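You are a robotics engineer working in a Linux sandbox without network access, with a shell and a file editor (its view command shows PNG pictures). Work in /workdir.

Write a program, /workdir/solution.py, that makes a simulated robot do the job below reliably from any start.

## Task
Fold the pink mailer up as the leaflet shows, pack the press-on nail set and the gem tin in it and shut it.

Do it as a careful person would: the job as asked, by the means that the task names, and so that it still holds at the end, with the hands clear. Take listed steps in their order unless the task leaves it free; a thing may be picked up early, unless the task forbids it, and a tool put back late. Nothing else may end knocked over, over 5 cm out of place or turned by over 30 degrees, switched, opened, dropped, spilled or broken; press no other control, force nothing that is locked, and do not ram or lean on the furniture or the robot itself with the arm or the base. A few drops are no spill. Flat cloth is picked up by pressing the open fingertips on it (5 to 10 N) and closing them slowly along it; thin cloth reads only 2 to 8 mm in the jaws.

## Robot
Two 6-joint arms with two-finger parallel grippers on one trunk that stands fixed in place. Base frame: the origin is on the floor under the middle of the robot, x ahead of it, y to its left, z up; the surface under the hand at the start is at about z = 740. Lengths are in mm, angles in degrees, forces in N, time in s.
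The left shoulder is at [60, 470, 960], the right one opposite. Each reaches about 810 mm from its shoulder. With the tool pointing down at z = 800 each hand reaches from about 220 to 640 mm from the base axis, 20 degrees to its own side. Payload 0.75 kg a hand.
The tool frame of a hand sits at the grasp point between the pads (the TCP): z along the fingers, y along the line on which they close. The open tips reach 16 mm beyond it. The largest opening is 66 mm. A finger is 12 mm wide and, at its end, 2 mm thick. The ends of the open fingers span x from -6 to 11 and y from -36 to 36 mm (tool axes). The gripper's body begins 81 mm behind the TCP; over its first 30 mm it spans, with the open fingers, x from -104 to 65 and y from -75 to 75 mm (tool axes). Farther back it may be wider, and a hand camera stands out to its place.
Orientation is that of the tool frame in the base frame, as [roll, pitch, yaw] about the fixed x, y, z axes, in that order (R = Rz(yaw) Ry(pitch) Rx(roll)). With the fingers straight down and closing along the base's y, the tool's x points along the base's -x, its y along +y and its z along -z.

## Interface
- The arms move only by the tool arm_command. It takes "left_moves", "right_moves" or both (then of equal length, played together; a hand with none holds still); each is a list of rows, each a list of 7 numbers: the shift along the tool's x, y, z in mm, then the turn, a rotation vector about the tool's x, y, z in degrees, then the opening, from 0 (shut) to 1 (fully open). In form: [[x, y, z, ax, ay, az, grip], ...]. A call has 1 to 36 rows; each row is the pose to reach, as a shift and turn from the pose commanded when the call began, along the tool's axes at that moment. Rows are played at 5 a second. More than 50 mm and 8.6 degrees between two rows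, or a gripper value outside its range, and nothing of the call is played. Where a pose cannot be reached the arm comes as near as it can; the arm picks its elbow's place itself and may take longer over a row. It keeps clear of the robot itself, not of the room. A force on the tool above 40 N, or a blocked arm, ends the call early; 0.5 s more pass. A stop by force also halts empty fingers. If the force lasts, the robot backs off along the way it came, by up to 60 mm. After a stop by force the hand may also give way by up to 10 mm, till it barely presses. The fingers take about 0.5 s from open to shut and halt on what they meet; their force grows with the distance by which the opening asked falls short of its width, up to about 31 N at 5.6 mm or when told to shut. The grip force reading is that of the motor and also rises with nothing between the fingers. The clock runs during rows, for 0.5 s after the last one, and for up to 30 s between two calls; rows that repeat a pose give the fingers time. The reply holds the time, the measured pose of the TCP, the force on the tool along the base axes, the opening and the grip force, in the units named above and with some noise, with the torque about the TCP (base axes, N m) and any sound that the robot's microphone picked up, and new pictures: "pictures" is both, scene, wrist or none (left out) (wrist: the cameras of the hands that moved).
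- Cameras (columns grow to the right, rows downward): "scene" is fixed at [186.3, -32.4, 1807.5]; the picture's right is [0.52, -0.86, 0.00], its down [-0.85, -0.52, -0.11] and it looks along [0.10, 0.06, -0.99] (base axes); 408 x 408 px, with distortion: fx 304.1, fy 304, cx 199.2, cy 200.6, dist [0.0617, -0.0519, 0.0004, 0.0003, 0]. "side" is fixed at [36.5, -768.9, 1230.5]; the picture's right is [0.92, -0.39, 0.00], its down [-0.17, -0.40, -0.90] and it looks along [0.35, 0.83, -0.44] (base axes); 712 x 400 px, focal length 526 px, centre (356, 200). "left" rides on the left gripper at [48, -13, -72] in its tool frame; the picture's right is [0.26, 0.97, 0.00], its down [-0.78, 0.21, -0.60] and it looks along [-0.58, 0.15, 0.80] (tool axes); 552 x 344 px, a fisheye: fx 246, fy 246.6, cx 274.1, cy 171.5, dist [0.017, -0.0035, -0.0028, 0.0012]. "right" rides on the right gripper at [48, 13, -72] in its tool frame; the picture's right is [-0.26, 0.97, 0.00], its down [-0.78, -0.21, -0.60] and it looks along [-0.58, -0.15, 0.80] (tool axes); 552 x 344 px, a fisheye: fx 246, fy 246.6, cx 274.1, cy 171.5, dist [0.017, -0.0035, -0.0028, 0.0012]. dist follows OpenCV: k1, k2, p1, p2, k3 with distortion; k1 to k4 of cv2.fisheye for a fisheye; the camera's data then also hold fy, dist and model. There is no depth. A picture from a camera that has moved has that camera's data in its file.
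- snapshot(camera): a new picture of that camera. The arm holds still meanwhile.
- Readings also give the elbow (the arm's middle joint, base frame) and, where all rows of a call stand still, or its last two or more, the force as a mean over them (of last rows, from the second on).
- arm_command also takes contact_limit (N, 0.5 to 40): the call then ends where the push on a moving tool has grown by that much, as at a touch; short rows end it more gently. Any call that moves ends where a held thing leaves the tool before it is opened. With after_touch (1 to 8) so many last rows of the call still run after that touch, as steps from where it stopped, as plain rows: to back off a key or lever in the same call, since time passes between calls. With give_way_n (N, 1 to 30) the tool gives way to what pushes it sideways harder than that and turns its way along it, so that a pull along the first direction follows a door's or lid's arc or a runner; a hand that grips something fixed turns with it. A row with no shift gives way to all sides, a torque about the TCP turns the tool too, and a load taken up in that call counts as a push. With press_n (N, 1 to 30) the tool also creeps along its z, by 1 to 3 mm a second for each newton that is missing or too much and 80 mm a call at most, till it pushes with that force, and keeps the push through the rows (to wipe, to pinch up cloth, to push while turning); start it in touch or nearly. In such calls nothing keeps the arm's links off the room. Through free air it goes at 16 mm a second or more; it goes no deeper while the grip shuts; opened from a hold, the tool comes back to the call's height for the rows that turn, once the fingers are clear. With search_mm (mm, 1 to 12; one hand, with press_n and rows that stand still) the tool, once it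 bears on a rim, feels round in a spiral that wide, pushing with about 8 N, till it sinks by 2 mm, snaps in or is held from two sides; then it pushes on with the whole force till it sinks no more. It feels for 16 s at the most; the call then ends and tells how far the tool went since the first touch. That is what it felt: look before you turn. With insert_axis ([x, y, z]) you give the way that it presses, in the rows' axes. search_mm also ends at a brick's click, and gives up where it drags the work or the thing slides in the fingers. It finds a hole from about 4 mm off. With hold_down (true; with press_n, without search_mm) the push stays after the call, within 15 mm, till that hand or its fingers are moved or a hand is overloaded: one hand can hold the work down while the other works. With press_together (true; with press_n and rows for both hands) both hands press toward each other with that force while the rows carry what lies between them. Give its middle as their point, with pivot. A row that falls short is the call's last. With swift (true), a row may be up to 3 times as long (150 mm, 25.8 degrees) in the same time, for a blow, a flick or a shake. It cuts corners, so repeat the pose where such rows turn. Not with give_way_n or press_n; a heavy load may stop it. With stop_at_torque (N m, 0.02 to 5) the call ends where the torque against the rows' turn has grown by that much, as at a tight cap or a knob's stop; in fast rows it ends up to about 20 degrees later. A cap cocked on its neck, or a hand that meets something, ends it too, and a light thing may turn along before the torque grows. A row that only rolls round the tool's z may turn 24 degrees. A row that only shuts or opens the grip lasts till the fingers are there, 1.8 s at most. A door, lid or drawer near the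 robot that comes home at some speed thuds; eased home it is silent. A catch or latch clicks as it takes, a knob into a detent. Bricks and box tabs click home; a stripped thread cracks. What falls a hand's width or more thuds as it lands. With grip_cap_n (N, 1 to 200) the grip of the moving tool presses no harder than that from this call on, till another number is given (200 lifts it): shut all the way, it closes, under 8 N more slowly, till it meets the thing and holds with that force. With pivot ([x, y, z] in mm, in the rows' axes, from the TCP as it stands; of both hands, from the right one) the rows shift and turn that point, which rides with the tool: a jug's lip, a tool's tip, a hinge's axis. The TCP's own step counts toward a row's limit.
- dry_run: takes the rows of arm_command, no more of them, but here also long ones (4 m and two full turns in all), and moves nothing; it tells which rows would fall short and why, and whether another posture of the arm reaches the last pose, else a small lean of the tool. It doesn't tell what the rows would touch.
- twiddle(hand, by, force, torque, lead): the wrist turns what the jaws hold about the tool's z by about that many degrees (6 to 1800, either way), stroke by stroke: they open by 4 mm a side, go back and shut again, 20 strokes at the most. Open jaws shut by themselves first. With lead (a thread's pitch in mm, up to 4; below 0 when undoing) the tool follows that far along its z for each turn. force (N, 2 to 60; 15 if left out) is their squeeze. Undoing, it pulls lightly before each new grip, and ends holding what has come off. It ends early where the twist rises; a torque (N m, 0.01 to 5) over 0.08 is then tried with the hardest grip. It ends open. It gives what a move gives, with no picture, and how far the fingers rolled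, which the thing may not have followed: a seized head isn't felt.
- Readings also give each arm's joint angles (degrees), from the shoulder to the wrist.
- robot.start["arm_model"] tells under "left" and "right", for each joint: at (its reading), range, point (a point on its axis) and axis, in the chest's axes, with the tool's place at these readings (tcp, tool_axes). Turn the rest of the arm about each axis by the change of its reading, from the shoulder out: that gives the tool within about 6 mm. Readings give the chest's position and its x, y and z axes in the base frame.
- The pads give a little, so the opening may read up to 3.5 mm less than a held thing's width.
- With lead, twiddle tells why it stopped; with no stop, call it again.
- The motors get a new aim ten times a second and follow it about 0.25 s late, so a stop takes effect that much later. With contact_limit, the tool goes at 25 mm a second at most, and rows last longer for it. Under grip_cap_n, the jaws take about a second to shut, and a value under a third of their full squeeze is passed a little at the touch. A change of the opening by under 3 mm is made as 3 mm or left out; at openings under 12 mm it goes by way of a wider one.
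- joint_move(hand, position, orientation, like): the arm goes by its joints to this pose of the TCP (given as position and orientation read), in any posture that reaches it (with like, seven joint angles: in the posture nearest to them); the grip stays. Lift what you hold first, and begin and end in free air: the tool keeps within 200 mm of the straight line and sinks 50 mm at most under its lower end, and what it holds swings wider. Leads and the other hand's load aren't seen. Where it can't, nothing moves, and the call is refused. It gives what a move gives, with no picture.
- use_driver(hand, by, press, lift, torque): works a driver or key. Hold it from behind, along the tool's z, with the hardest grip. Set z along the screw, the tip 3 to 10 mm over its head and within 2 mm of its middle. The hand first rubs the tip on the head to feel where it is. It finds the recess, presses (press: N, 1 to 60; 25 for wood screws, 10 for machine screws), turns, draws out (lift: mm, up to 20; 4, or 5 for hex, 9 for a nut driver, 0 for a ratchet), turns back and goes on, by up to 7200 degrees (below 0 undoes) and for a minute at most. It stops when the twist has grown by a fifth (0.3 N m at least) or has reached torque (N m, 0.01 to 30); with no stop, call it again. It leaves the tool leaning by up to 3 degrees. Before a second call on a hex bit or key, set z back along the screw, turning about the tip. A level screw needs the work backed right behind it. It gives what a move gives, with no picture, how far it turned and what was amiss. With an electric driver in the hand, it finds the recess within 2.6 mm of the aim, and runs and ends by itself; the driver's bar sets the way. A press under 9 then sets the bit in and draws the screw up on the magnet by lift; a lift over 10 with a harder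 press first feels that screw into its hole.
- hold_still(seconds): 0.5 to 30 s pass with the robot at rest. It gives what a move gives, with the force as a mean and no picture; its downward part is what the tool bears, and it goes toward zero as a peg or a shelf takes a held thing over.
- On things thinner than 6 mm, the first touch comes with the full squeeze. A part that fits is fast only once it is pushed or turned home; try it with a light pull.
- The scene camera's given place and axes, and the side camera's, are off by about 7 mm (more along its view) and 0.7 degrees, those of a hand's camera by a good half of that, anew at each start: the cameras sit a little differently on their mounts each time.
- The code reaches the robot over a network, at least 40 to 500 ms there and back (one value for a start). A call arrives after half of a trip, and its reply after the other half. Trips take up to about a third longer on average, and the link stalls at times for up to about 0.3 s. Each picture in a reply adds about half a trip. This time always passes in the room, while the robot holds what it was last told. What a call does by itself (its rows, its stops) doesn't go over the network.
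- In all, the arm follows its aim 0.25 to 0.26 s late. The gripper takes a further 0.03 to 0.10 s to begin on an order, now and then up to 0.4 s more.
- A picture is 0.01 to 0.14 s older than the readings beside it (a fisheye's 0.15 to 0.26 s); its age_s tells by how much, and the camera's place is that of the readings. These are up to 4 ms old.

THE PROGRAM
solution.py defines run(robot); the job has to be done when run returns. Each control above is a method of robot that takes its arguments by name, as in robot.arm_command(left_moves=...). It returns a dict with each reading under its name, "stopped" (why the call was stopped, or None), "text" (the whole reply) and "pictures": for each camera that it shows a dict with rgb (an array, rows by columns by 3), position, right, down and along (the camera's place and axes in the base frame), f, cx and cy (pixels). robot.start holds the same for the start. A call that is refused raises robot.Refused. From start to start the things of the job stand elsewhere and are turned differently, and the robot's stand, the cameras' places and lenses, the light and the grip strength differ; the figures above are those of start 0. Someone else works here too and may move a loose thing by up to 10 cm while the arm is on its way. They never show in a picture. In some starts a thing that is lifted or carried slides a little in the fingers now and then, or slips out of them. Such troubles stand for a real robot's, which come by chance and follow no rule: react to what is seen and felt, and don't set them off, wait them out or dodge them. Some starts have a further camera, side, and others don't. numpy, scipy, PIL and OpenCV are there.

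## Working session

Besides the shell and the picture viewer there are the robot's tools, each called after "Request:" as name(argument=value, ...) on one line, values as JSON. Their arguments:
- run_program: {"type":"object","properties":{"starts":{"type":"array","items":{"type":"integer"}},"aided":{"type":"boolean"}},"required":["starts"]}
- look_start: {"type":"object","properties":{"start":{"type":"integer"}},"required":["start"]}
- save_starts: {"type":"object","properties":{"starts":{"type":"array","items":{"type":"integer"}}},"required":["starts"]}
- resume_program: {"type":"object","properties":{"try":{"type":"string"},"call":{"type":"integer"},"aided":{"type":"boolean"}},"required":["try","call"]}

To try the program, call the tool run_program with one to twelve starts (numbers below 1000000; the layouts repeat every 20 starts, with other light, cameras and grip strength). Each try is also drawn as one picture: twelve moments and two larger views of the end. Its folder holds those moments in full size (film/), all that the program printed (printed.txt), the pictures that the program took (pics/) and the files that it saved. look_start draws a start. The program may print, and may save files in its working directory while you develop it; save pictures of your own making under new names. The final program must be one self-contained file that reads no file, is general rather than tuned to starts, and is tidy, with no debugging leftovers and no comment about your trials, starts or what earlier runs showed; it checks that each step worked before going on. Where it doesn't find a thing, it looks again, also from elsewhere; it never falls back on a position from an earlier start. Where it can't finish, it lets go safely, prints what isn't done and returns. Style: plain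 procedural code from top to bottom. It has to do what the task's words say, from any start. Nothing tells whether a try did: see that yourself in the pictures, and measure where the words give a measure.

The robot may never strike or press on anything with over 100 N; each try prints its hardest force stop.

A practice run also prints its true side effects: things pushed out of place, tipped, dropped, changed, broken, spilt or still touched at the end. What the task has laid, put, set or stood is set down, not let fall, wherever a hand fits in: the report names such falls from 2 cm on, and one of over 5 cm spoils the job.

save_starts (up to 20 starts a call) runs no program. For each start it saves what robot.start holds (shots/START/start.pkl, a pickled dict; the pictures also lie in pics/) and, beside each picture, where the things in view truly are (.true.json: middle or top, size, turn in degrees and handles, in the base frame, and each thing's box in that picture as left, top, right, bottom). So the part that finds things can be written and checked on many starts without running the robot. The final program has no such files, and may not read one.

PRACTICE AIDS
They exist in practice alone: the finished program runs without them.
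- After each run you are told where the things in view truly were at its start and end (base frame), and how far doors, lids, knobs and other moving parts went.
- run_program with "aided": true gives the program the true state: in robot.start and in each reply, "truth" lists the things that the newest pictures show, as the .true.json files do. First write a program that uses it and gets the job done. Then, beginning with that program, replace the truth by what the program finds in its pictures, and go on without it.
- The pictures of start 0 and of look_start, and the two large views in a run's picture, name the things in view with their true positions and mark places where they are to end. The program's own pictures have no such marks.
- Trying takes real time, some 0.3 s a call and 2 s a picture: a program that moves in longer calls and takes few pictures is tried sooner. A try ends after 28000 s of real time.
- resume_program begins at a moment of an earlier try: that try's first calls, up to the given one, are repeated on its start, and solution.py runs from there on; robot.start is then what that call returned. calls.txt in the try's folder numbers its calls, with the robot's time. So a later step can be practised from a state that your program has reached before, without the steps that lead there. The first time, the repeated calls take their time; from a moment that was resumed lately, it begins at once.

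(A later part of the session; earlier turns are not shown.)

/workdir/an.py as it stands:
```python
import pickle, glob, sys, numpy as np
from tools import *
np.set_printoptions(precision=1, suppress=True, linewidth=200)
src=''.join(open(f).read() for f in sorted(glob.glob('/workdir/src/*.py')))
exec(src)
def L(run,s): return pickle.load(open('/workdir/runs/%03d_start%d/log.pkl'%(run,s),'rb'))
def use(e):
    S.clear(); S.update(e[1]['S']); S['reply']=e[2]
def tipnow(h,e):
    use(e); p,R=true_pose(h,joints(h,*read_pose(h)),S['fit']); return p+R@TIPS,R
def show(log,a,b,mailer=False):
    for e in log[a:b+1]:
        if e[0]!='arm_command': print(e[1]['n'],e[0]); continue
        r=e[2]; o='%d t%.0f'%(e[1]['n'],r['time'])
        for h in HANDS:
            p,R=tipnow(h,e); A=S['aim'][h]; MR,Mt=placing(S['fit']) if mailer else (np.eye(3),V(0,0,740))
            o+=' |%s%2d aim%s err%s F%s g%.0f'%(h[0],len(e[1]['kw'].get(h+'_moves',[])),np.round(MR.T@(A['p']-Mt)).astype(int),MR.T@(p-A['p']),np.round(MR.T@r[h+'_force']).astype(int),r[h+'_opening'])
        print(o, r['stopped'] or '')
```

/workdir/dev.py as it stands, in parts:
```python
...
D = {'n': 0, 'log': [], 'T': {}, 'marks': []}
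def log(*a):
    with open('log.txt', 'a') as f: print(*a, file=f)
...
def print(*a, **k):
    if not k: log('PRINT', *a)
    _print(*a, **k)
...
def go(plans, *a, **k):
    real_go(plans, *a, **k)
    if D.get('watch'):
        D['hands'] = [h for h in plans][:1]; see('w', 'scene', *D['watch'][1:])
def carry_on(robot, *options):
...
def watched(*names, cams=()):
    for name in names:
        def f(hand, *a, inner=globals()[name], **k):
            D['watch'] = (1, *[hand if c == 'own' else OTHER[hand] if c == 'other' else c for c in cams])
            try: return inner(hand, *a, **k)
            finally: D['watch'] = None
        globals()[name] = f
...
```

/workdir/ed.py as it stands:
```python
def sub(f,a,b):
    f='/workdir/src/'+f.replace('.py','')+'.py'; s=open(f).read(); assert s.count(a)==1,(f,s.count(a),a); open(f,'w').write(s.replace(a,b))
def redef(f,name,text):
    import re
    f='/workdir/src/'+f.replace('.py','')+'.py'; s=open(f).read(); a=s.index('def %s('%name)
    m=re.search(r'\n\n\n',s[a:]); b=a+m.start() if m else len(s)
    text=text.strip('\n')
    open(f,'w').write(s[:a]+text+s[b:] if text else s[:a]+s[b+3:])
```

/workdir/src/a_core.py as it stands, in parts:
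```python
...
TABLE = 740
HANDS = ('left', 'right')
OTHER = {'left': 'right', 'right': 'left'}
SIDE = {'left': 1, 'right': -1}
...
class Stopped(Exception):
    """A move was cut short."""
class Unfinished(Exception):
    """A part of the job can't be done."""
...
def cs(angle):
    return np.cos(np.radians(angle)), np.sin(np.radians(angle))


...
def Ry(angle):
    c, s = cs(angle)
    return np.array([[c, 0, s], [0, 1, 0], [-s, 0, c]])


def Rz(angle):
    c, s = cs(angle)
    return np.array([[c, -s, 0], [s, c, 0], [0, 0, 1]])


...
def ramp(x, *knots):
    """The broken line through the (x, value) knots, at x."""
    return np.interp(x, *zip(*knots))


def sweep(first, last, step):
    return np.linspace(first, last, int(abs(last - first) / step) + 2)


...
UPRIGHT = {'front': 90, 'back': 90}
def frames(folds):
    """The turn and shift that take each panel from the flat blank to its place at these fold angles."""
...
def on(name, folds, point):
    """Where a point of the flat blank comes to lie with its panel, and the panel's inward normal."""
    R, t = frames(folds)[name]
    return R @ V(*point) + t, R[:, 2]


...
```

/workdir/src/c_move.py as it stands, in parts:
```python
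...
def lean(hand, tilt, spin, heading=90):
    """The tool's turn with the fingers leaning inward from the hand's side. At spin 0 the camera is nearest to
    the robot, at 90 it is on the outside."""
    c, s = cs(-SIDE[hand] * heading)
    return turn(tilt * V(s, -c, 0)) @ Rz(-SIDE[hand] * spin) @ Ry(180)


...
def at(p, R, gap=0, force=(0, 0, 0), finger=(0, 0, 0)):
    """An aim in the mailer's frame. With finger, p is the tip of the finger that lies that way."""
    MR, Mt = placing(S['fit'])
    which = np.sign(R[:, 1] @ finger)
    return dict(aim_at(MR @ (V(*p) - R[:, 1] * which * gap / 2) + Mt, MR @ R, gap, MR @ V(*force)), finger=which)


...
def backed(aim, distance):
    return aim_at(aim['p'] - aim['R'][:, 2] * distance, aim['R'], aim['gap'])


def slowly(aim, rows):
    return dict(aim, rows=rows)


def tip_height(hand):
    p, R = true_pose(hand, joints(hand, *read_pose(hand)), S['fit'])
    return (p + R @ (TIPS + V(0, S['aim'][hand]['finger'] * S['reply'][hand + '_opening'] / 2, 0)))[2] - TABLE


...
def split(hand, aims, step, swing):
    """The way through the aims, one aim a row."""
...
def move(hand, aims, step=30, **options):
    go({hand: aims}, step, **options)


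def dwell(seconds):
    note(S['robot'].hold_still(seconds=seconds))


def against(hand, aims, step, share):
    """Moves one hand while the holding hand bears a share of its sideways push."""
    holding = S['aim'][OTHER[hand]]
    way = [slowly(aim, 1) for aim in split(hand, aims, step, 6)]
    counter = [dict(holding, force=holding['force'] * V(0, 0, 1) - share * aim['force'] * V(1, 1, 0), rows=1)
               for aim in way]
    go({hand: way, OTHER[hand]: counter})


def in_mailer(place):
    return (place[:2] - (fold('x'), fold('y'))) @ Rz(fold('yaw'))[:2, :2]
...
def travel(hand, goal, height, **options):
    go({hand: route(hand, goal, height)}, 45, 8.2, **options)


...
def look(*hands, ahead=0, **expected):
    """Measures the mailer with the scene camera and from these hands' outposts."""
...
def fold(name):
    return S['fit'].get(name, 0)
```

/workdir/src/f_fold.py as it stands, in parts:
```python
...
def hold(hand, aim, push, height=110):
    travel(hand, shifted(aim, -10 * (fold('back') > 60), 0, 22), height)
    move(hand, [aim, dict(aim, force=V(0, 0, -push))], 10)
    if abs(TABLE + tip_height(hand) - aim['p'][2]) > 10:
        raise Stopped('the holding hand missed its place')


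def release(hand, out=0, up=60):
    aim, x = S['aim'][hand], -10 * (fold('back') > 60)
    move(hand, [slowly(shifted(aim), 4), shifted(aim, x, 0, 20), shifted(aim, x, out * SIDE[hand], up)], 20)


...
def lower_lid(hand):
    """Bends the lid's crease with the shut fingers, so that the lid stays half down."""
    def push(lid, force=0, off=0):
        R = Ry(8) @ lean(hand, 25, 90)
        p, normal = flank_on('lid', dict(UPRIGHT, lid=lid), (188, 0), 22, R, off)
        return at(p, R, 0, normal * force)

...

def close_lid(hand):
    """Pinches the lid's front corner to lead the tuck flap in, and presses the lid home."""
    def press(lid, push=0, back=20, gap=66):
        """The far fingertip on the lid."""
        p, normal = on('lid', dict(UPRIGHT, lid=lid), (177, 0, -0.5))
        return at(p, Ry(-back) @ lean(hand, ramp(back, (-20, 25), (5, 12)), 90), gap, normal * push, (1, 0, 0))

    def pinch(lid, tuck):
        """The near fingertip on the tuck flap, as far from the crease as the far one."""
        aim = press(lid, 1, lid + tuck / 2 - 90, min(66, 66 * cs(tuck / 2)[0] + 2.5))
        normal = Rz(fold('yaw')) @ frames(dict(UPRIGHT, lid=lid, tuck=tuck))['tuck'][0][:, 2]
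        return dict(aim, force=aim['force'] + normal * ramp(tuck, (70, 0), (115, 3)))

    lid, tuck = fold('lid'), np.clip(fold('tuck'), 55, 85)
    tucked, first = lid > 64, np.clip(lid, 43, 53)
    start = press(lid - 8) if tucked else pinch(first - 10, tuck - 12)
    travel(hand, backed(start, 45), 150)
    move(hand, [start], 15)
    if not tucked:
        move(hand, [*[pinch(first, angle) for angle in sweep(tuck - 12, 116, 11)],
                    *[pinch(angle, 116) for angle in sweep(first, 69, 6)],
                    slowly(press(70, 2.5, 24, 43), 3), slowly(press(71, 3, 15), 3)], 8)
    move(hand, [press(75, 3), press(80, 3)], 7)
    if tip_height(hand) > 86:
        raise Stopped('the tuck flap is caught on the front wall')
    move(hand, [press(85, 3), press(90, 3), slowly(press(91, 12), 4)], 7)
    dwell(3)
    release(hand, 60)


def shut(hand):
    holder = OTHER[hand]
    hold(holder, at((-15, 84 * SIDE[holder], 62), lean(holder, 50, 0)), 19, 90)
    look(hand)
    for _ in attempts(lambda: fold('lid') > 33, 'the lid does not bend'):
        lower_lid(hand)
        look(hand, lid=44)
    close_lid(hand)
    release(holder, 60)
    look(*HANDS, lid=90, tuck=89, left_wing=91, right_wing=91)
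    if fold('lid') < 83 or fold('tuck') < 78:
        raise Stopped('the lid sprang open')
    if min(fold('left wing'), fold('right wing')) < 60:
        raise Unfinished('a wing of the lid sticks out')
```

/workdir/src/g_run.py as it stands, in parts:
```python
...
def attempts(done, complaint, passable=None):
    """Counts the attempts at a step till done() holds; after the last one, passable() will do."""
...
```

```bash
cd /workdir && cat > ov <<'EOF'
#!/usr/bin/env python3
import sys,glob,re
for d in sorted(glob.glob('/workdir/runs/%s_start*'%sys.argv[1]),key=lambda d:int(d.split('start')[-1])):
    o=[]; last=''
    for l in open(d+'/log.txt'):
        l=l.strip(); n=l.split(' ')[0]
        if '##' in l: w=l.split(); o.append('%s%s@%s'%(w[2].replace('fold_','').replace('raise_','r').replace('start_','')[:5],w[3][0] if len(w)>4 and w[3][0] in 'lrng' else '',n))
        elif 'STOP' in l and 'left the tool' not in l: o.append('['+n+' '+re.sub(r'stopped in |row \d+ |\(the readings.*| on the tool passed its limit|; the comm.*','',l.split('STOP ')[1])[:45]+']')
        elif 'LOST' in l: o.append('[LOST %s]'%n)
        elif 'PRINT' in l or 'Error' in l: o.append('=> '+l.replace('PRINT ',''))
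        elif ' see ' in l: last=l
    print(d.split('/')[-1],' '.join(o)); print('   ',re.sub(r' [lr]([fb]e|wt|iw|ow)=-?\d+/\d+','',last))
EOF
chmod +x ov; ./ov 093
```

```text
093_start0 lay_o@0 creasl@95 rfronr@128 rbackl@173 drag@205 earsl@212 earsr@240 sidel@268 sider@338 packn@383 packg@429 tuckr@457 wingl@477 wingr@503 shutr@529 => The mailer is folded, packed and shut.
    560 see slr (391 172 -53)e(0.8 4.7 -0.4) l=90/92 t=89/88 lwi=75/91 rwi=91/89 d0.01
093_start8 lay_o@0 creasl@97 rfronr@130 rbackl@162 drag@194 earsl@201 earsr@229 sidel@257 sider@327 packn@368 packg@390 tuckr@412 wingl@431 wingr@451 shutr@471 => The mailer is folded, packed and shut.
    496 see slr (379 171 -52)e(-2.1 -1.4 -0.7) l=89/92 t=92/88 lwi=91/91 rwi=88/89 d0.02
093_start9 lay_o@0 creasr@89 rfronl@122 rbackr@154 drag@186 earsl@193 earsr@221 sidel@249 sider@323 packn@368 packg@394 tuckr@449 wingl@468 wingr@488 shutr@508 => The mailer is folded, packed and shut.
    539 see slr (383 153 -12)e(-2.6 2.2 -0.0) l=89/92 t=100/88 lwi=91/92 rwi=100/89 d0.00
093_start10 lay_o@0 creasl@89 rfronr@122 rbackl@179 drag@211 earsl@218 earsr@246 sidel@274 sider@344 packn@389 packg@416 tuckr@438 wingl@457 wingr@483 shutr@503 => The mailer is folded, packed and shut.
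    528 see slr (392 170 -54)e(1.2 1.3 0.1) f=94/89 l=91/92 t=92/88 lwi=76/89 rwi=91/89 d0.02
093_start11 lay_o@0 creasr@103 rfronl@136 rbackr@179 drag@211 earsl@218 earsr@246 sidel@274 sider@354 packn@395 packg@421 tuckr@443 wingl@463 wingr@483 shutr@503 => The mailer is folded, packed and shut.
    528 see slr (394 -3 -2)e(-2.7 0.6 0.1) l=92/92 t=83/88 lwi=96/89 rwi=100/91 d0.01
093_start12 lay_o@0 creasl@105 rfronr@138 rbackl@159 drag@191 earsl@198 earsr@226 sidel@254 sider@324 packn@369 packg@391 tuckr@413 wingl@432 wingr@458 shutr@484 => The mailer is folded, packed and shut.
    515 see slr (411 1 -0)e(-0.7 0.4 -0.0) l=96/92 t=89/88 lwi=100/90 rwi=100/90 d0.00
093_start14 lay_o@0 creasl@104 rfronr@137 rbackl@158 drag@190 earsl@197 earsr@225 sidel@253 sider@323 packn@368 packg@394 tuckr@416 wingl@435 wingr@455 shutr@475 => The job is not finished: the lid does not bend.
    512 see sr (258 46 -17)e(14.6 -1.8 -15.3) l=6/7 t=52/68 lwi=84/90 rwi=103/91 d0.04
093_start15 lay_o@0 creasl@92 rfronr@125 rbackl@168 drag@200 earsl@207 earsr@235 sidel@263 sider@337 packn@378 packg@400 tuckr@422 wingl@441 wingr@461 shutr@481 => The mailer is folded, packed and shut.
    506 see slr (380 171 -54)e(4.3 0.8 -0.3) l=88/92 t=92/88 lwi=88/90 rwi=91/89 d0.01
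```

```bash
cd /workdir && for s in 0 9 14; do echo == $s; awk '/## shut/{f=1} f' runs/093_start$s/log.txt | sed -E 's/ [lr]([fb]e|wt|iw|ow)=-?[0-9]+\/[0-9]+//g' | cut -c1-150; done; python3 - <<'EOF'
from an import *
l=L(93,0); show(l,530,561,True)
l=L(93,14); show(l,476,490,True)
EOF
```

```text
== 0
529 ## shut right t=1373
535 see slr (409 0 -0)e(2.5 3.1 -0.2) lwi=87/91 rwi=94/90 d0.01
540 see sr (409 -1 0)e(0.9 2.1 0.2) lwi=87/91 rwi=94/90 d0.02
548 see sr (409 -1 -0)e(1.2 3.2 -0.0) l=42/40 lwi=85/91 rwi=94/90 d0.02
560 see slr (391 172 -53)e(0.8 4.7 -0.4) l=90/92 t=89/88 lwi=75/91 rwi=91/89 d0.01
PRINT The mailer is folded, packed and shut.
== 9
508 ## shut right t=1363
513 see sr (404 1 2)e(-1.8 1.7 0.3) lwi=96/92 rwi=94/91 d0.01
514 SHORT right hand  row 12 (row 12: the arm is stretched; short by 5.0 mm and 0.0 degrees)
527 see sr (400 -1 0)e(-1.9 1.8 0.1) f=86/90 l=45/44 lwi=96/92 d0.01
539 see slr (383 153 -12)e(-2.6 2.2 -0.0) l=89/92 t=100/88 lwi=91/92 rwi=100/89 d0.00
PRINT The mailer is folded, packed and shut.
== 14
475 ## shut right t=1285
480 see sr (408 -2 1)e(-4.9 -3.7 -0.5) lwi=86/90 d0.01
488 see sr (328 5 -11)e(-5.6 -3.3 0.2) f=104/90 l=2/4 t=60/69 lwi=85/90 rwi=100/91 d0.04
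496 see sr (254 27 -21)e(-5.2 -1.8 -0.2) l=7/4 t=52/69 lwi=84/90 rwi=104/91 d0.02
504 see sr (260 47 -19)e(16.4 -2.0 -16.7) l=4/6 t=52/68 lwi=84/90 rwi=103/91 d0.05
512 see sr (258 46 -17)e(14.6 -1.8 -15.3) l=6/7 t=52/68 lwi=84/90 rwi=103/91 d0.04
PRINT The job is not finished: the lid does not bend.
530 t1377 |l13 aim[ -8 144  28] err[ 2.2 -1.7  1.3] F[-6  2  4] g56 |r13 aim[  -8 -143   28] err[2.  0.5 2. ] F[-5 -4  5] g56 
531 t1382 |l22 aim[-27 143  28] err[ 2.3 -0.5  1.9] F[ 7 -5 -7] g56 |r22 aim[ -28 -144   28] err[2.4 1.3 1.4] F[ 7  5 -7] g56 
532 t1385 |l13 aim[  0 240 135] err[1.6 0.5 2.8] F[ 3  0 -5] g66 |r13 aim[   0 -240  135] err[ 0.5 -0.6  0.7] F[-1  0 -6] g64 
533 snapshot
534 snapshot
535 snapshot
536 t1391 |l22 aim[-25  84  84] err[ 1.3 -0.8  1.5] F[-6  4  4] g0 |r 0 aim[ -19 -240  135] err[1.3 0.3 2.5] F[ 1  0 -4] g64 
537 t1394 |l10 aim[-15  84  62] err[ 3.7 -0.1 -0.4] F[-4  1 20] g0 |r 0 aim[ -19 -240  135] err[1.6 0.6 3. ] F[ 2  1 -4] g64 
538 t1395 |l 0 aim[-15  84  62] err[ 3.7 -0.3 -0.8] F[-3  0 19] g0 |r 5 aim[   0 -240  135] err[-0.3 -1.7  0.2] F[-9 -5  0] g64 
539 snapshot
540 snapshot
541 t1399 |l 0 aim[-14  85  62] err[ 3.7 -0.6 -0.8] F[-2  1 18] g0 |r13 aim[ 77 -19 178] err[-0.7  0.3 -9.2] F[12 10 -2] g0 
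542 t1400 |l 0 aim[-14  85  62] err[ 3.7 -0.6 -0.9] F[-3  2 19] g0 |r 4 aim[ 71   0 138] err[ 2.7 -1.1 -3.2] F[-10  -7   0] g0 
543 t1405 |l18 aim[-14  85  62] err[ 3.8 -0.9 -1. ] F[-6  3 20] g0 |r18 aim[-23   0  81] err[ 8.  -3.3  3.6] F[4 1 4] g0 
544 hold_still
545 t1411 |l 0 aim[-14  85  62] err[ 3.8 -0.8 -1. ] F[-5  3 19] g0 |r 9 aim[ 17 -17 163] err[ 2.  -2.7 -5.1] F[ 1  1 -4] g0 
546 t1413 |l 0 aim[-14  85  62] err[ 3.8 -0.8 -1. ] F[-5  3 20] g0 |r10 aim[   0 -240  135] err[0.6 1.9 1.7] F[10  4 -1] g66 
547 snapshot
548 snapshot
549 t1417 |l 0 aim[-14  85  62] err[ 3.8 -0.8 -1. ] F[-4  2 20] g0 |r13 aim[ 10 -19 168] err[1.8 2.6 4.5] F[-7 -6  0] g60 
550 t1418 |l 0 aim[-14  85  62] err[ 3.8 -0.9 -1. ] F[-5  2 20] g0 |r 3 aim[-10   0 132] err[-1.2  1.9 -1.7] F[13 12  1] g60 
551 t1423 |l 0 aim[-14  85  62] err[ 4.  -0.9 -1. ] F[-4  3 20] g0 |r21 aim[-42   0  76] err[ 6.2 -4.  -0.9] F[ -3 -10   2] g66 
552 t1424 |l 0 aim[-14  85  62] err[ 4.1 -0.9 -1. ] F[-4  2 20] g0 |r 3 aim[-44   0  63] err[ 5.7 -3.7 -1.5] F[3 1 6] g66 
553 t1426 |l 0 aim[-14  85  62] err[ 4.1 -0.8 -1.1] F[-4  2 19] g0 |r 6 aim[-46   0  50] err[ 4.4 -4.9 -4.6] F[ 3  3 12] g66 
554 hold_still
555 t1432 |l 0 aim[-14  85  62] err[ 4.1 -0.9 -1. ] F[-4  2 20] g0 |r10 aim[-56 -60 110] err[ 2.5 -1.1 -1.4] F[ 4 10 -3] g66 
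556 t1435 |l10 aim[-24 145 122] err[ 0.3  0.7 -0.4] F[ 7 -5 -7] g0 |r 0 aim[-56 -60 110] err[ 2.1 -0.9 -0.9] F[ 3  8 -4] g66 
557 t1440 |l21 aim[  0 240 135] err[1.2 0.4 0.6] F[ 1  0 -5] g66 |r21 aim[   0 -240  135] err[ 0.5 -1.   0.5] F[-7 -3  0] g66 
558 snapshot
559 snapshot
560 snapshot
561 t1446 |l14 aim[-178  144  190] err[ 0.9 -0.4  0.8] F[6 6 0] g66 |r14 aim[ 464 -334  190] err[-0.2 -2.   1.2] F[ 2  7 -1] g66 
476 t1292 |l24 aim[-25  84  84] err[-0.2  1.6 -1.1] F[-6  5  4] g0 |r 0 aim[  -1 -241  135] err[-1.3  2.3  1.1] F[ 3  2 -2] g66 
477 t1294 |l10 aim[-15  84  62] err[ 5.9  3.3 -1.8] F[-5  4 19] g0 |r 0 aim[  -1 -241  135] err[-1.2  2.4  1.4] F[ 3  2 -2] g66 
478 t1296 |l 0 aim[-15  84  62] err[ 6.1  3.6 -1.8] F[-5  3 18] g0 |r 5 aim[   0 -240  135] err[-3.1  1.4  1.5] F[-7 -3  0] g66 
479 snapshot
480 snapshot
481 t1300 |l 0 aim[-16  85  62] err[ 6.3  3.7 -1.7] F[-2  3 19] g0 |r13 aim[ 77 -19 178] err[-3.4  0.2 -0.5] F[-4 -4 -1] g0 
482 t1302 |l 0 aim[-16  85  62] err[ 6.3  3.6 -1.7] F[-3  3 19] g0 |r 4 aim[ 71   0 138] err[-1.  -0.9 -6. ] F[-8 -7  0] g0 
483 t1306 |l19 aim[-16  85  62] err[  0.2  13.2 -25. ] F[ 2 -1  3] g0 |r19 aim[-23   0  81] err[-0.4 -0.9 -2. ] F[7 5 2] g0 
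484 hold_still
485 t1313 |l 0 aim[-16  85  62] err[ -0.6  13.7 -26. ] F[ 1 -1  2] g0 |r 9 aim[ 17 -17 163] err[-0.8 -1.7 -5.8] F[ 1  1 -5] g0 
486 t1315 |l 0 aim[-16  85  62] err[ -1.2  13.7 -26.4] F[ 1 -1  2] g0 |r10 aim[   0 -240  135] err[-1.4  2.   0.1] F[ 9  4 -2] g66 
487 snapshot
488 snapshot
489 t1321 |l 0 aim[47 89 62] err[ -4.2  13.5 -26.9] F[0 1 2] g0 |r13 aim[ 73 -19 179] err[-4.2 -2.8 -4.5] F[-5 -8  0] g0 
490 t1322 |l 0 aim[47 89 62] err[ -4.3  13.4 -27. ] F[0 0 2] g0 |r 4 aim[ 67   0 139] err[-0.9 -1.8 -1.8] F[ -7 -11   0] g0 
```

```bash
cd /workdir && ls runs/093_start0/film runs/093_start0/pics | tail -32 | tr '\n' ' '; tail -12 runs/093_start0/calls.txt | cut -c1-200; python3 - <<'EOF'
from an import *
l=L(93,0)
for i in (555,556,557): print(l[i][2]['text'][:900].replace('\n',' | ')); print()
EOF
cat pv.py
```

```text
552_right.json 552_right.png 560_scene.json 560_scene.png 561_right.json 561_right.png 564_scene.json 564_scene.png 565_left.json 565_left.png 566_right.json 566_right.png 570_scene.json 570_scene.png 571_left.json 571_left.png 572_right.json 572_right.png 576_scene.json 576_scene.png 577_right.json 577_right.png 584_scene.json 584_scene.png 585_right.json 585_right.png 595_scene.json 595_scene.png 596_left.json 596_left.png 597_right.json 597_right.png 550 1418.3 s arm_command
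551 1423.2 s arm_command
552 1424.4 s arm_command
553 1426.2 s arm_command
554 1429.8 s hold_still
555 1432.5 s arm_command
556 1435.2 s arm_command
557 1440.1 s arm_command
558 1440.2 s snapshot
559 1440.3 s snapshot
560 1440.5 s snapshot
561 1446.1 s arm_command
time: 1432.5 | left_position: [396.6, 92.9, 807.6] | left_orientation: [-132.0, 2.5, 178.0] | left_force: [-3.5, 1.9, 19.9] | left_ft_torque: [-0.27, 0.36, 0.01] | left_opening: 0.0 | left_finger_force: 23.8 | left_joint angles: [34.2, 34.2, 0.0, 106.8, 81.4, 38.4, -36.7] | left_elbow: [240.0, 347.0, 1174.9] | right_position: [348.6, -61.9, 863.9] | right_orientation: [-156.4, 7.6, -84.4] | right_force: [4.4, 9.6, -3.4] | right_ft_torque: [-0.07, 0.03, -0.09] | right_opening: 66.1 | right_finger_force: 0.1 | right_joint angles: [60.7, 24.7, 0.0, 98.1, -23.8, 39.9, -17.3] | right_elbow: [148.1, -314.0, 1208.0] | right joints allow a turn about the tool's z of: [190.0, -150.0] | chest position: [-0.4, 0.1, 960.0] | chest axes: [[1.0, 0.0, 0.0003], [0.0, 1.0, 0.0], [-0.0003, 0.0, 1.0]]

time: 1435.2 | left_position: [383.8, 154.3, 868.4] | left_orientation: [-132.0, 2.3, 177.7] | left_force: [7.0, -5.4, -7.1] | left_ft_torque: [0.05, -0.11, 0.05] | left_opening: 0.0 | left_finger_force: 23.2 | left_joint angles: [27.3, 20.3, 0.0, 116.6, 72.3, 44.1, -31.9] | left_elbow: [201.9, 396.9, 1220.8] | right_position: [348.2, -61.8, 864.4] | right_orientation: [-156.5, 7.7, -84.4] | right_force: [3.4, 8.0, -3.5] | right_ft_torque: [0.09, -0.08, -0.01] | right_opening: 66.1 | right_finger_force: 0.0 | right_joint angles: [60.6, 24.5, 0.0, 98.1, -23.6, 39.9, -17.5] | right_elbow: [148.1, -314.0, 1208.0] | left joints allow a turn about the tool's z of: [140.0, -200.0] | chest position: [-0.1, 0.1, 960.0] | chest axes: [[1.0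, 0.0, 0.0], [0.0, 1.0, 0.0], [0.0, 0.0, 1.0]]

time: 1440.1 | left_position: [409.1, 234.9, 892.5] | left_orientation: [177.8, 13.6, 87.0] | left_force: [1.1, -0.4, -5.3] | left_mean force: [1.1, -0.29, -4.94] | left_ft_torque: [-0.02, 0.13, 0.12] | left_opening: 65.8 | left_finger_force: 0.0 | left_joint angles: [28.6, 14.2, 0.0, 105.6, 14.1, 53.0, -72.0] | left_elbow: [174.9, 407.1, 1236.2] | right_position: [404.5, -248.0, 889.2] | right_orientation: [-179.7, 10.4, -88.8] | right_force: [-7.1, -3.2, -0.4] | right_mean force: [-7.63, -3.49, -0.16] | right_ft_torque: [-0.04, -0.08, -0.09] | right_opening: 66.1 | right_finger_force: 0.0 | right_joint angles: [28.4, 14.3, 0.0, 105.8, 11.1, 55.3, -68.8] | right_elbow: [176.0, -406.9, 1236.0] | left joints allow a turn about the tool's z of: [100.0, -240.0] | right joints allow a turn about the tool's z of: [240.0, -100.0] | chest position: [-0.1, 0.1, 960.0] | chest axes: [[1.0, 0.0, 0.0], [0.0, 1.0, 0.0], [0.0, 0.0, 1.0]]

import sys,glob
from tools import *
# pv.py run cam first last cols scale [x0 y0 x1 y1]
run,cam,a,b,cols,scale=sys.argv[1],sys.argv[2],int(sys.argv[3]),int(sys.argv[4]),int(sys.argv[5]),float(sys.argv[6])
d=glob.glob('/workdir/runs/%s*'%run)[0]
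l=pickle.load(open(d+'/log.pkl','rb')); ims=[]
for e in l:
    if a<=e[1]['n']<=b:
        for c,p in (e[2].get('pictures') or {}).items():
            if c in cam.split(','):
                im=p['rgb'].copy()
                if len(sys.argv)>7: x0,y0,x1,y1=map(int,sys.argv[7:11]); im=im[y0:y1,x0:x1].copy()
                im=cv2.resize(im,None,fx=scale,fy=scale,interpolation=cv2.INTER_CUBIC if scale>1 else cv2.INTER_AREA)
                cv2.putText(im,str(e[1]['n']),(3,14),0,0.5,(255,255,0),1); ims.append(im)
sheet(ims,cols,'/workdir/t.png')
```

```bash
cd /workdir && ls runs/093_start0/film | tr '\n' ' '; python3 pv.py 093_start0 scene,left,right 547 560 3 0.9
```

```text
00_0s.png 01_126s.png 02_414s.png 03_632s.png 04_848s.png 05_982s.png 06_1100s.png 07_1195s.png 08_1302s.png 09_1362s.png 10_1395s.png 11_1446s.png 
```

View /workdir/t.png

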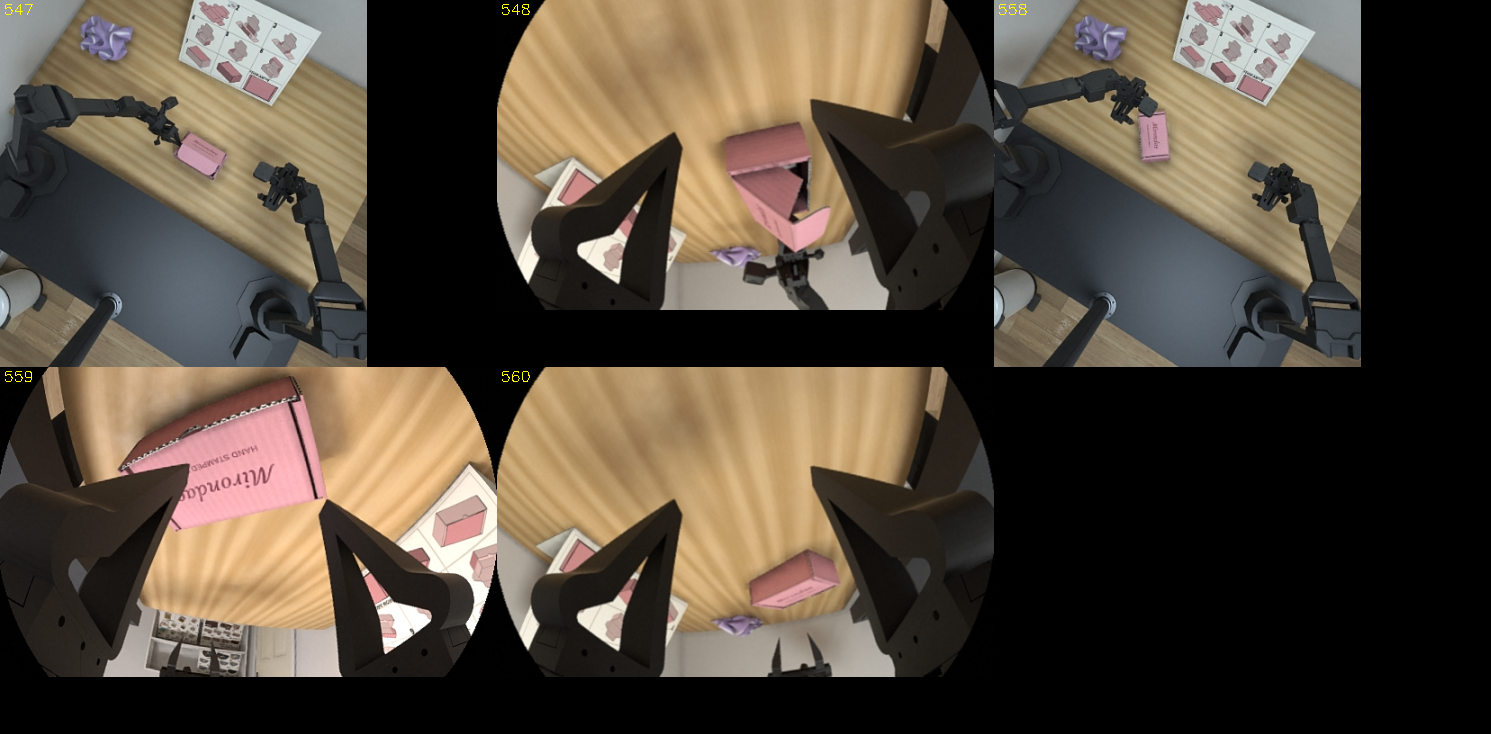

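```bash
cd /workdir && python3 - <<'EOF'
from ed import *
redef('f_fold','close_lid','''
def on_lid(hand, lid, push=0, back=20, gap=66):
    """The far fingertip on the lid."""
    p, normal = on('lid', dict(UPRIGHT, lid=lid), (177, 0, -0.5))
    return at(p, Ry(-back) @ lean(hand, ramp(back, (-20, 25), (5, 12)), 90), gap, normal * push, (1, 0, 0))


def lead_tuck_in(hand):
    """Pinches the lid's front corner and leads the tuck flap in behind the front wall."""
    def pinch(lid, tuck):
        aim = on_lid(hand, lid, 1, lid + tuck / 2 - 90, min(66, 66 * cs(tuck / 2)[0] + 2.5))
        normal = Rz(fold('yaw')) @ frames(dict(UPRIGHT, lid=lid, tuck=tuck))['tuck'][0][:, 2]
        return dict(aim, force=aim['force'] + normal * ramp(tuck, (70, 0), (115, 3)))

    first, slack = np.clip(fold('lid'), 43, 53), np.clip(fold('tuck'), 55, 85) - 12
    travel(hand, backed(pinch(first - 10, slack), 45), 150)
    move(hand, [pinch(first - 10, slack)], 15)
    move(hand, [*[pinch(first, tuck) for tuck in sweep(slack, 116, 11)], *[pinch(lid, 116) for lid in sweep(first, 69, 6)],
                slowly(on_lid(hand, 70, 2.5, 24, 43), 3), slowly(on_lid(hand, 71, 3, 15), 3), on_lid(hand, 75, 3)], 8)
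''')
redef('f_fold','shut','''
def shut(hand):
    holder = OTHER[hand]
    if fold('lid') < 64:
        rest = at((-18, 80 * SIDE[holder], 65), lean(holder, 69, 0))
        hold(holder, rest, 15, 90)
        look(hand)
        for _ in attempts(lambda: fold('lid') > 33, 'the lid does not bend'):
            lower_lid(hand)
            look(hand, lid=44)
        lead_tuck_in(hand)
        move(holder, [slowly(rest, 4), backed(rest, 70)], 15)
    else:
        travel(hand, on_lid(hand, fold('lid') - 12), 130)
    move(hand, [on_lid(hand, 80, 3)], 7)
    if tip_height(hand) > 86:
        raise Stopped('the tuck flap is caught on the front wall')
    move(hand, [on_lid(hand, 85, 3), on_lid(hand, 90, 3), slowly(on_lid(hand, 91, 12), 4)], 7)
    dwell(5)
    release(hand, 60)
    look(*HANDS, lid=90, tuck=89, left_wing=91, right_wing=91)
    if fold('lid') < 83 or fold('tuck') < 78:
        raise Stopped('the lid sprang open')
    if min(fold('left wing'), fold('right wing')) < 60:
        raise Unfinished('a wing of the lid sticks out')
''')
sub('f_fold',"R = Ry(8) @ lean(hand, 25, 90)","R = Ry(8) @ lean(hand, 34, 90)")
sub('c_move',"""    go({hand: way, OTHER[hand]: counter})
""","""    go({hand: way, OTHER[hand]: counter})
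    if TABLE + tip_height(OTHER[hand]) < holding['p'][2] - 14:
        raise Stopped('the holding hand slipped off')
""")
EOF
cat > x2.py <<'EOF'
def main(robot):
    watched('shut')
    carry_on(robot,('093_start0',529),('093_start14',475),('093_start9',508),('093_start8',471),('093_start10',503),('093_start15',481))
real_see=see
def see(tag='',*c):
    D['hands']=HANDS; real_see(tag,*c)
EOF
./mk x2.py; python3 -c "import solution"
```

```text
(no output)
```

Request:
resume_program(try="093_start14", call=475, aided=true)

```text
start 14: the program ran to its end; ended at 1289 s after 1 calls; force stops 0; side effects: none; picture: runs/094_start14/film.png
truly, at the start (base frame, mm): pink mailer middle [386.0, 74.0, 741.0], turned -113.0 degrees; press-on nail set middle [327.0, -246.0, 748.0], turned -45.0 degrees; pink mailer inside top [390.0, 73.0, 743.0], turned -113.0 degrees; gem tin middle [391.0, 351.0, 748.0], turned -118.0 degrees; pink mailer right wall top middle [328.0, -65.0, 741.0], turned to -0.0 degrees (shut 90.0, open 0.0); pink mailer right inner wall middle [316.0, -95.0, 741.0], turned to -0.0 degrees (shut 90.0, open 0.0); pink mailer right outer wall middle [341.0, -35.0, 741.0], turned to -0.0 degrees (shut 90.0, open 0.0); pink mailer right back ear middle [418.0, -56.0, 741.0], turned to 0.0 degrees (shut 90.0, open 0.0); pink mailer left inner wall middle [456.0, 243.0, 741.0], turned to -0.0 degrees (shut 90.0, open 0.0); pink mailer right front ear middle [271.0, 5.0, 741.0], turned to -0.0 degrees (shut 90.0, open 0.0); pink mailer left wall top middle [444.0, 213.0, 741.0], turned to -0.0 degrees (shut 90.0, open 0.0); pink mailer right lid wing middle [497.0, -78.0, 741.0], turned to 0.0 degrees (shut 90.0, open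 0.0); pink mailer left front ear middle [354.0, 204.0, 741.0], turned to -0.0 degrees (shut 90.0, open 0.0); pink mailer left outer wall middle [431.0, 183.0, 741.0], turned to -0.0 degrees (shut 90.0, open 0.0); pink mailer back wall middle [461.0, 43.0, 741.0], turned to -0.0 degrees (shut 90.0, open 0.0); pink mailer front wall middle [311.0, 105.0, 741.0], turned to 0.0 degrees (shut 90.0, open 0.0)
truly, at the end (base frame, mm): pink mailer middle [413.0, 2.0, 741.0], turned -89.0 degrees; press-on nail set middle [418.0, -34.0, 751.0], turned 2.0 degrees; pink mailer inside top [417.0, 2.0, 743.0], turned -89.0 degrees; gem tin middle [415.0, 39.0, 752.0], turned -162.0 degrees; pink mailer right lid wing middle [445.0, -74.0, 851.0], turned to 91.0 degrees (shut 90.0, open 0.0); pink mailer left lid wing middle [442.0, 79.0, 851.0], turned to 89.9 degrees (shut 90.0, open 0.0); pink mailer right wall top middle [415.0, -84.0, 800.0], turned to 94.3 degrees (shut 90.0, open 0.0); pink mailer left wall top middle [411.0, 87.0, 800.0], turned to 94.3 degrees (shut 90.0, open 0.0); pink mailer right outer wall middle [415.0, -87.0, 771.0], turned to 89.6 degrees (shut 90.0, open 0.0); pink mailer left outer wall middle [411.0, 90.0, 771.0], turned to 89.6 degrees (shut 90.0, open 0.0); pink mailer right front ear middle [385.0, -84.0, 770.0], turned to 90.0 degrees (shut 90.0, open 0.0); pink mailer right inner wall middle [414.0, -80.0, 771.0], turned to 85.0 degrees (shut 90.0, open 0.0); pink mailer right back ear middle [443.0, -83.0, 770.0], turned to 90.0 degrees (shut 90.0, open 0.0); pink mailer left front ear middle [382.0, 86.0, 770.0], turned to 90.0 degrees (shut 90.0, open 0.0); pink mailer left back ear middle [440.0, 87.0, 770.0], turned to 90.0 degrees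 (shut 90.0, open 0.0); pink mailer left inner wall middle [412.0, 83.0, 771.0], turned to 85.0 degrees (shut 90.0, open 0.0)
truly, parts that move: pink mailer right wall top turns from 90 (shut) to 0 (open) degrees: -0 at the start, -0.1 to 98.9 on the way, 94.3 at the end; pink mailer right inner wall turns from 90 (shut) to 0 (open) degrees: -0 at the start, -0 to 109.1 on the way, 85 at the end; pink mailer right outer wall turns from 90 (shut) to 0 (open) degrees: -0 at the start, -0 to 90.6 on the way, 89.6 at the end; pink mailer right back ear turns from 90 (shut) to 0 (open) degrees: 0 at the start, -68.2 to 172 on the way, 90 at the end; pink mailer left inner wall turns from 90 (shut) to 0 (open) degrees: -0 at the start, -0.4 to 111.4 on the way, 85 at the end; pink mailer right front ear turns from 90 (shut) to 0 (open) degrees: -0 at the start, -58.2 to 164.5 on the way, 90 at the end; pink mailer left wall top turns from 90 (shut) to 0 (open) degrees: -0 at the start, -0.4 to 98.3 on the way, 94.3 at the end; pink mailer right lid wing turns from 90 (shut) to 0 (open) degrees: 0 at the start, -1.2 to 158.1 on the way, 91 at the end
The mailer is folded, packed and shut.
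```

Request:
resume_program(try="093_start0", call=529, aided=true)

```text
start 0: the program ran to its end; ended at 1376 s after 1 calls; force stops 0; side effects: none; picture: runs/095_start0/film.png
truly, at the start (base frame, mm): pink mailer middle [415.0, 143.0, 741.0], turned -91.0 degrees; press-on nail set middle [307.0, -295.0, 748.0], turned -49.0 degrees; pink mailer inside top [419.0, 143.0, 743.0], turned -91.0 degrees; gem tin middle [323.0, 345.0, 748.0], turned -101.0 degrees; pink mailer left inner wall middle [417.0, 326.0, 741.0], turned to -0.0 degrees (shut 90.0, open 0.0); pink mailer left wall top middle [417.0, 294.0, 741.0], turned to -0.0 degrees (shut 90.0, open 0.0); pink mailer left outer wall middle [416.0, 261.0, 741.0], turned to -0.0 degrees (shut 90.0, open 0.0); pink mailer left front ear middle [337.0, 251.0, 741.0], turned to -0.0 degrees (shut 90.0, open 0.0); pink mailer left back ear middle [496.0, 249.0, 741.0], turned to 0.0 degrees (shut 90.0, open 0.0); pink mailer front wall middle [334.0, 144.0, 741.0], turned to 0.0 degrees (shut 90.0, open 0.0); pink mailer right front ear middle [333.0, 37.0, 741.0], turned to -0.0 degrees (shut 90.0, open 0.0); pink mailer left lid wing middle [577.0, 239.0, 741.0], turned to 0.0 degrees (shut 90.0, open 0.0); pink mailer back wall middle [496.0, 142.0, 741.0], turned to -0.0 degrees (shut 90.0, open 0.0); pink mailer right inner wall middle [412.0, -40.0, 741.0], turned to -0.0 degrees (shut 90.0, open 0.0); pink mailer right wall top middle [412.0, -8.0, 741.0], turned to -0.0 degrees (shut 90.0, open 0.0); pink mailer right outer wall middle [413.0, 25.0, 741.0], turned to -0.0 degrees (shut 90.0, open 0.0)
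truly, at the end (base frame, mm): pink mailer middle [408.0, -3.0, 741.0], turned -90.0 degrees; press-on nail set middle [412.0, -39.0, 751.0], turned 0.0 degrees; pink mailer inside top [412.0, -3.0, 743.0], turned -90.0 degrees; gem tin middle [406.0, 30.0, 752.0], turned -131.0 degrees; purple towel middle [618.0, 564.0, 763.0], its own corners [[540.0, 628.0, 743.0], [612.0, 511.0, 742.0], [729.0, 507.0, 743.0], [584.0, 646.0, 751.0]], 25% lying open; pink mailer left lid wing middle [440.0, 73.0, 851.0], turned to 90.8 degrees (shut 90.0, open 0.0); pink mailer right lid wing middle [439.0, -80.0, 851.0], turned to 90.3 degrees (shut 90.0, open 0.0); pink mailer left wall top middle [408.0, 82.0, 800.0], turned to 94.1 degrees (shut 90.0, open 0.0); pink mailer right wall top middle [407.0, -88.0, 800.0], turned to 94.1 degrees (shut 90.0, open 0.0); pink mailer left outer wall middle [408.0, 85.0, 771.0], turned to 89.6 degrees (shut 90.0, open 0.0); pink mailer right outer wall middle [407.0, -92.0, 771.0], turned to 89.6 degrees (shut 90.0, open 0.0); pink mailer left front ear middle [379.0, 82.0, 770.0], turned to 90.0 degrees (shut 90.0, open 0.0); pink mailer left back ear middle [437.0, 81.0, 770.0], turned to 90.0 degrees (shut 90.0, open 0.0); pink mailer right front ear middle [378.0, -88.0, 770.0], turned to 90.0 degrees (shut 90.0, open 0.0); pink mailer left inner wall middle [408.0, 78.0, 771.0], turned to 85.2 degrees (shut 90.0, open 0.0); pink mailer right back ear middle [436.0, -88.0, 770.0], turned to 90.0 degrees (shut 90.0, open 0.0)
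truly, parts that move: pink mailer left inner wall turns from 90 (shut) to 0 (open) degrees: -0 at the start, -0.2 to 110.9 on the way, 85.2 at the end; pink mailer left wall top turns from 90 (shut) to 0 (open) degrees: -0 at the start, -0.3 to 99.3 on the way, 94.1 at the end; pink mailer left outer wall turns from 90 (shut) to 0 (open) degrees: -0 at the start, -0 to 90.7 on the way, 89.6 at the end; pink mailer left front ear turns from 90 (shut) to 0 (open) degrees: -0 at the start, -57.4 to 172 on the way, 90 at the end; pink mailer left back ear turns from 90 (shut) to 0 (open) degrees: 0 at the start, -68.5 to 172 on the way, 90 at the end; pink mailer front wall turns from 90 (shut) to 0 (open) degrees: 0 at the start, 0 to 154.5 on the way, 89.5 at the end; pink mailer right front ear turns from 90 (shut) to 0 (open) degrees: -0 at the start, -57.4 to 169.6 on the way, 90 at the end; pink mailer left lid wing turns from 90 (shut) to 0 (open) degrees: 0 at the start, 0 to 154.2 on the way, 90.8 at the end
The mailer is folded, packed and shut.
```

```bash
cd /workdir; for r in 094 095; do cat runs/$r*/log.txt | sed -E 's/ [lr]([fb]e|wt|iw|ow|wi)=-?[0-9]+(\/[0-9]+)?//g; s/ F\([^)]*\)//g' | cut -c1-150; done
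```

```text
resume 093_start14 475
PRINT The mailer is folded, packed and shut.
resume 093_start0 529
PRINT The mailer is folded, packed and shut.
```

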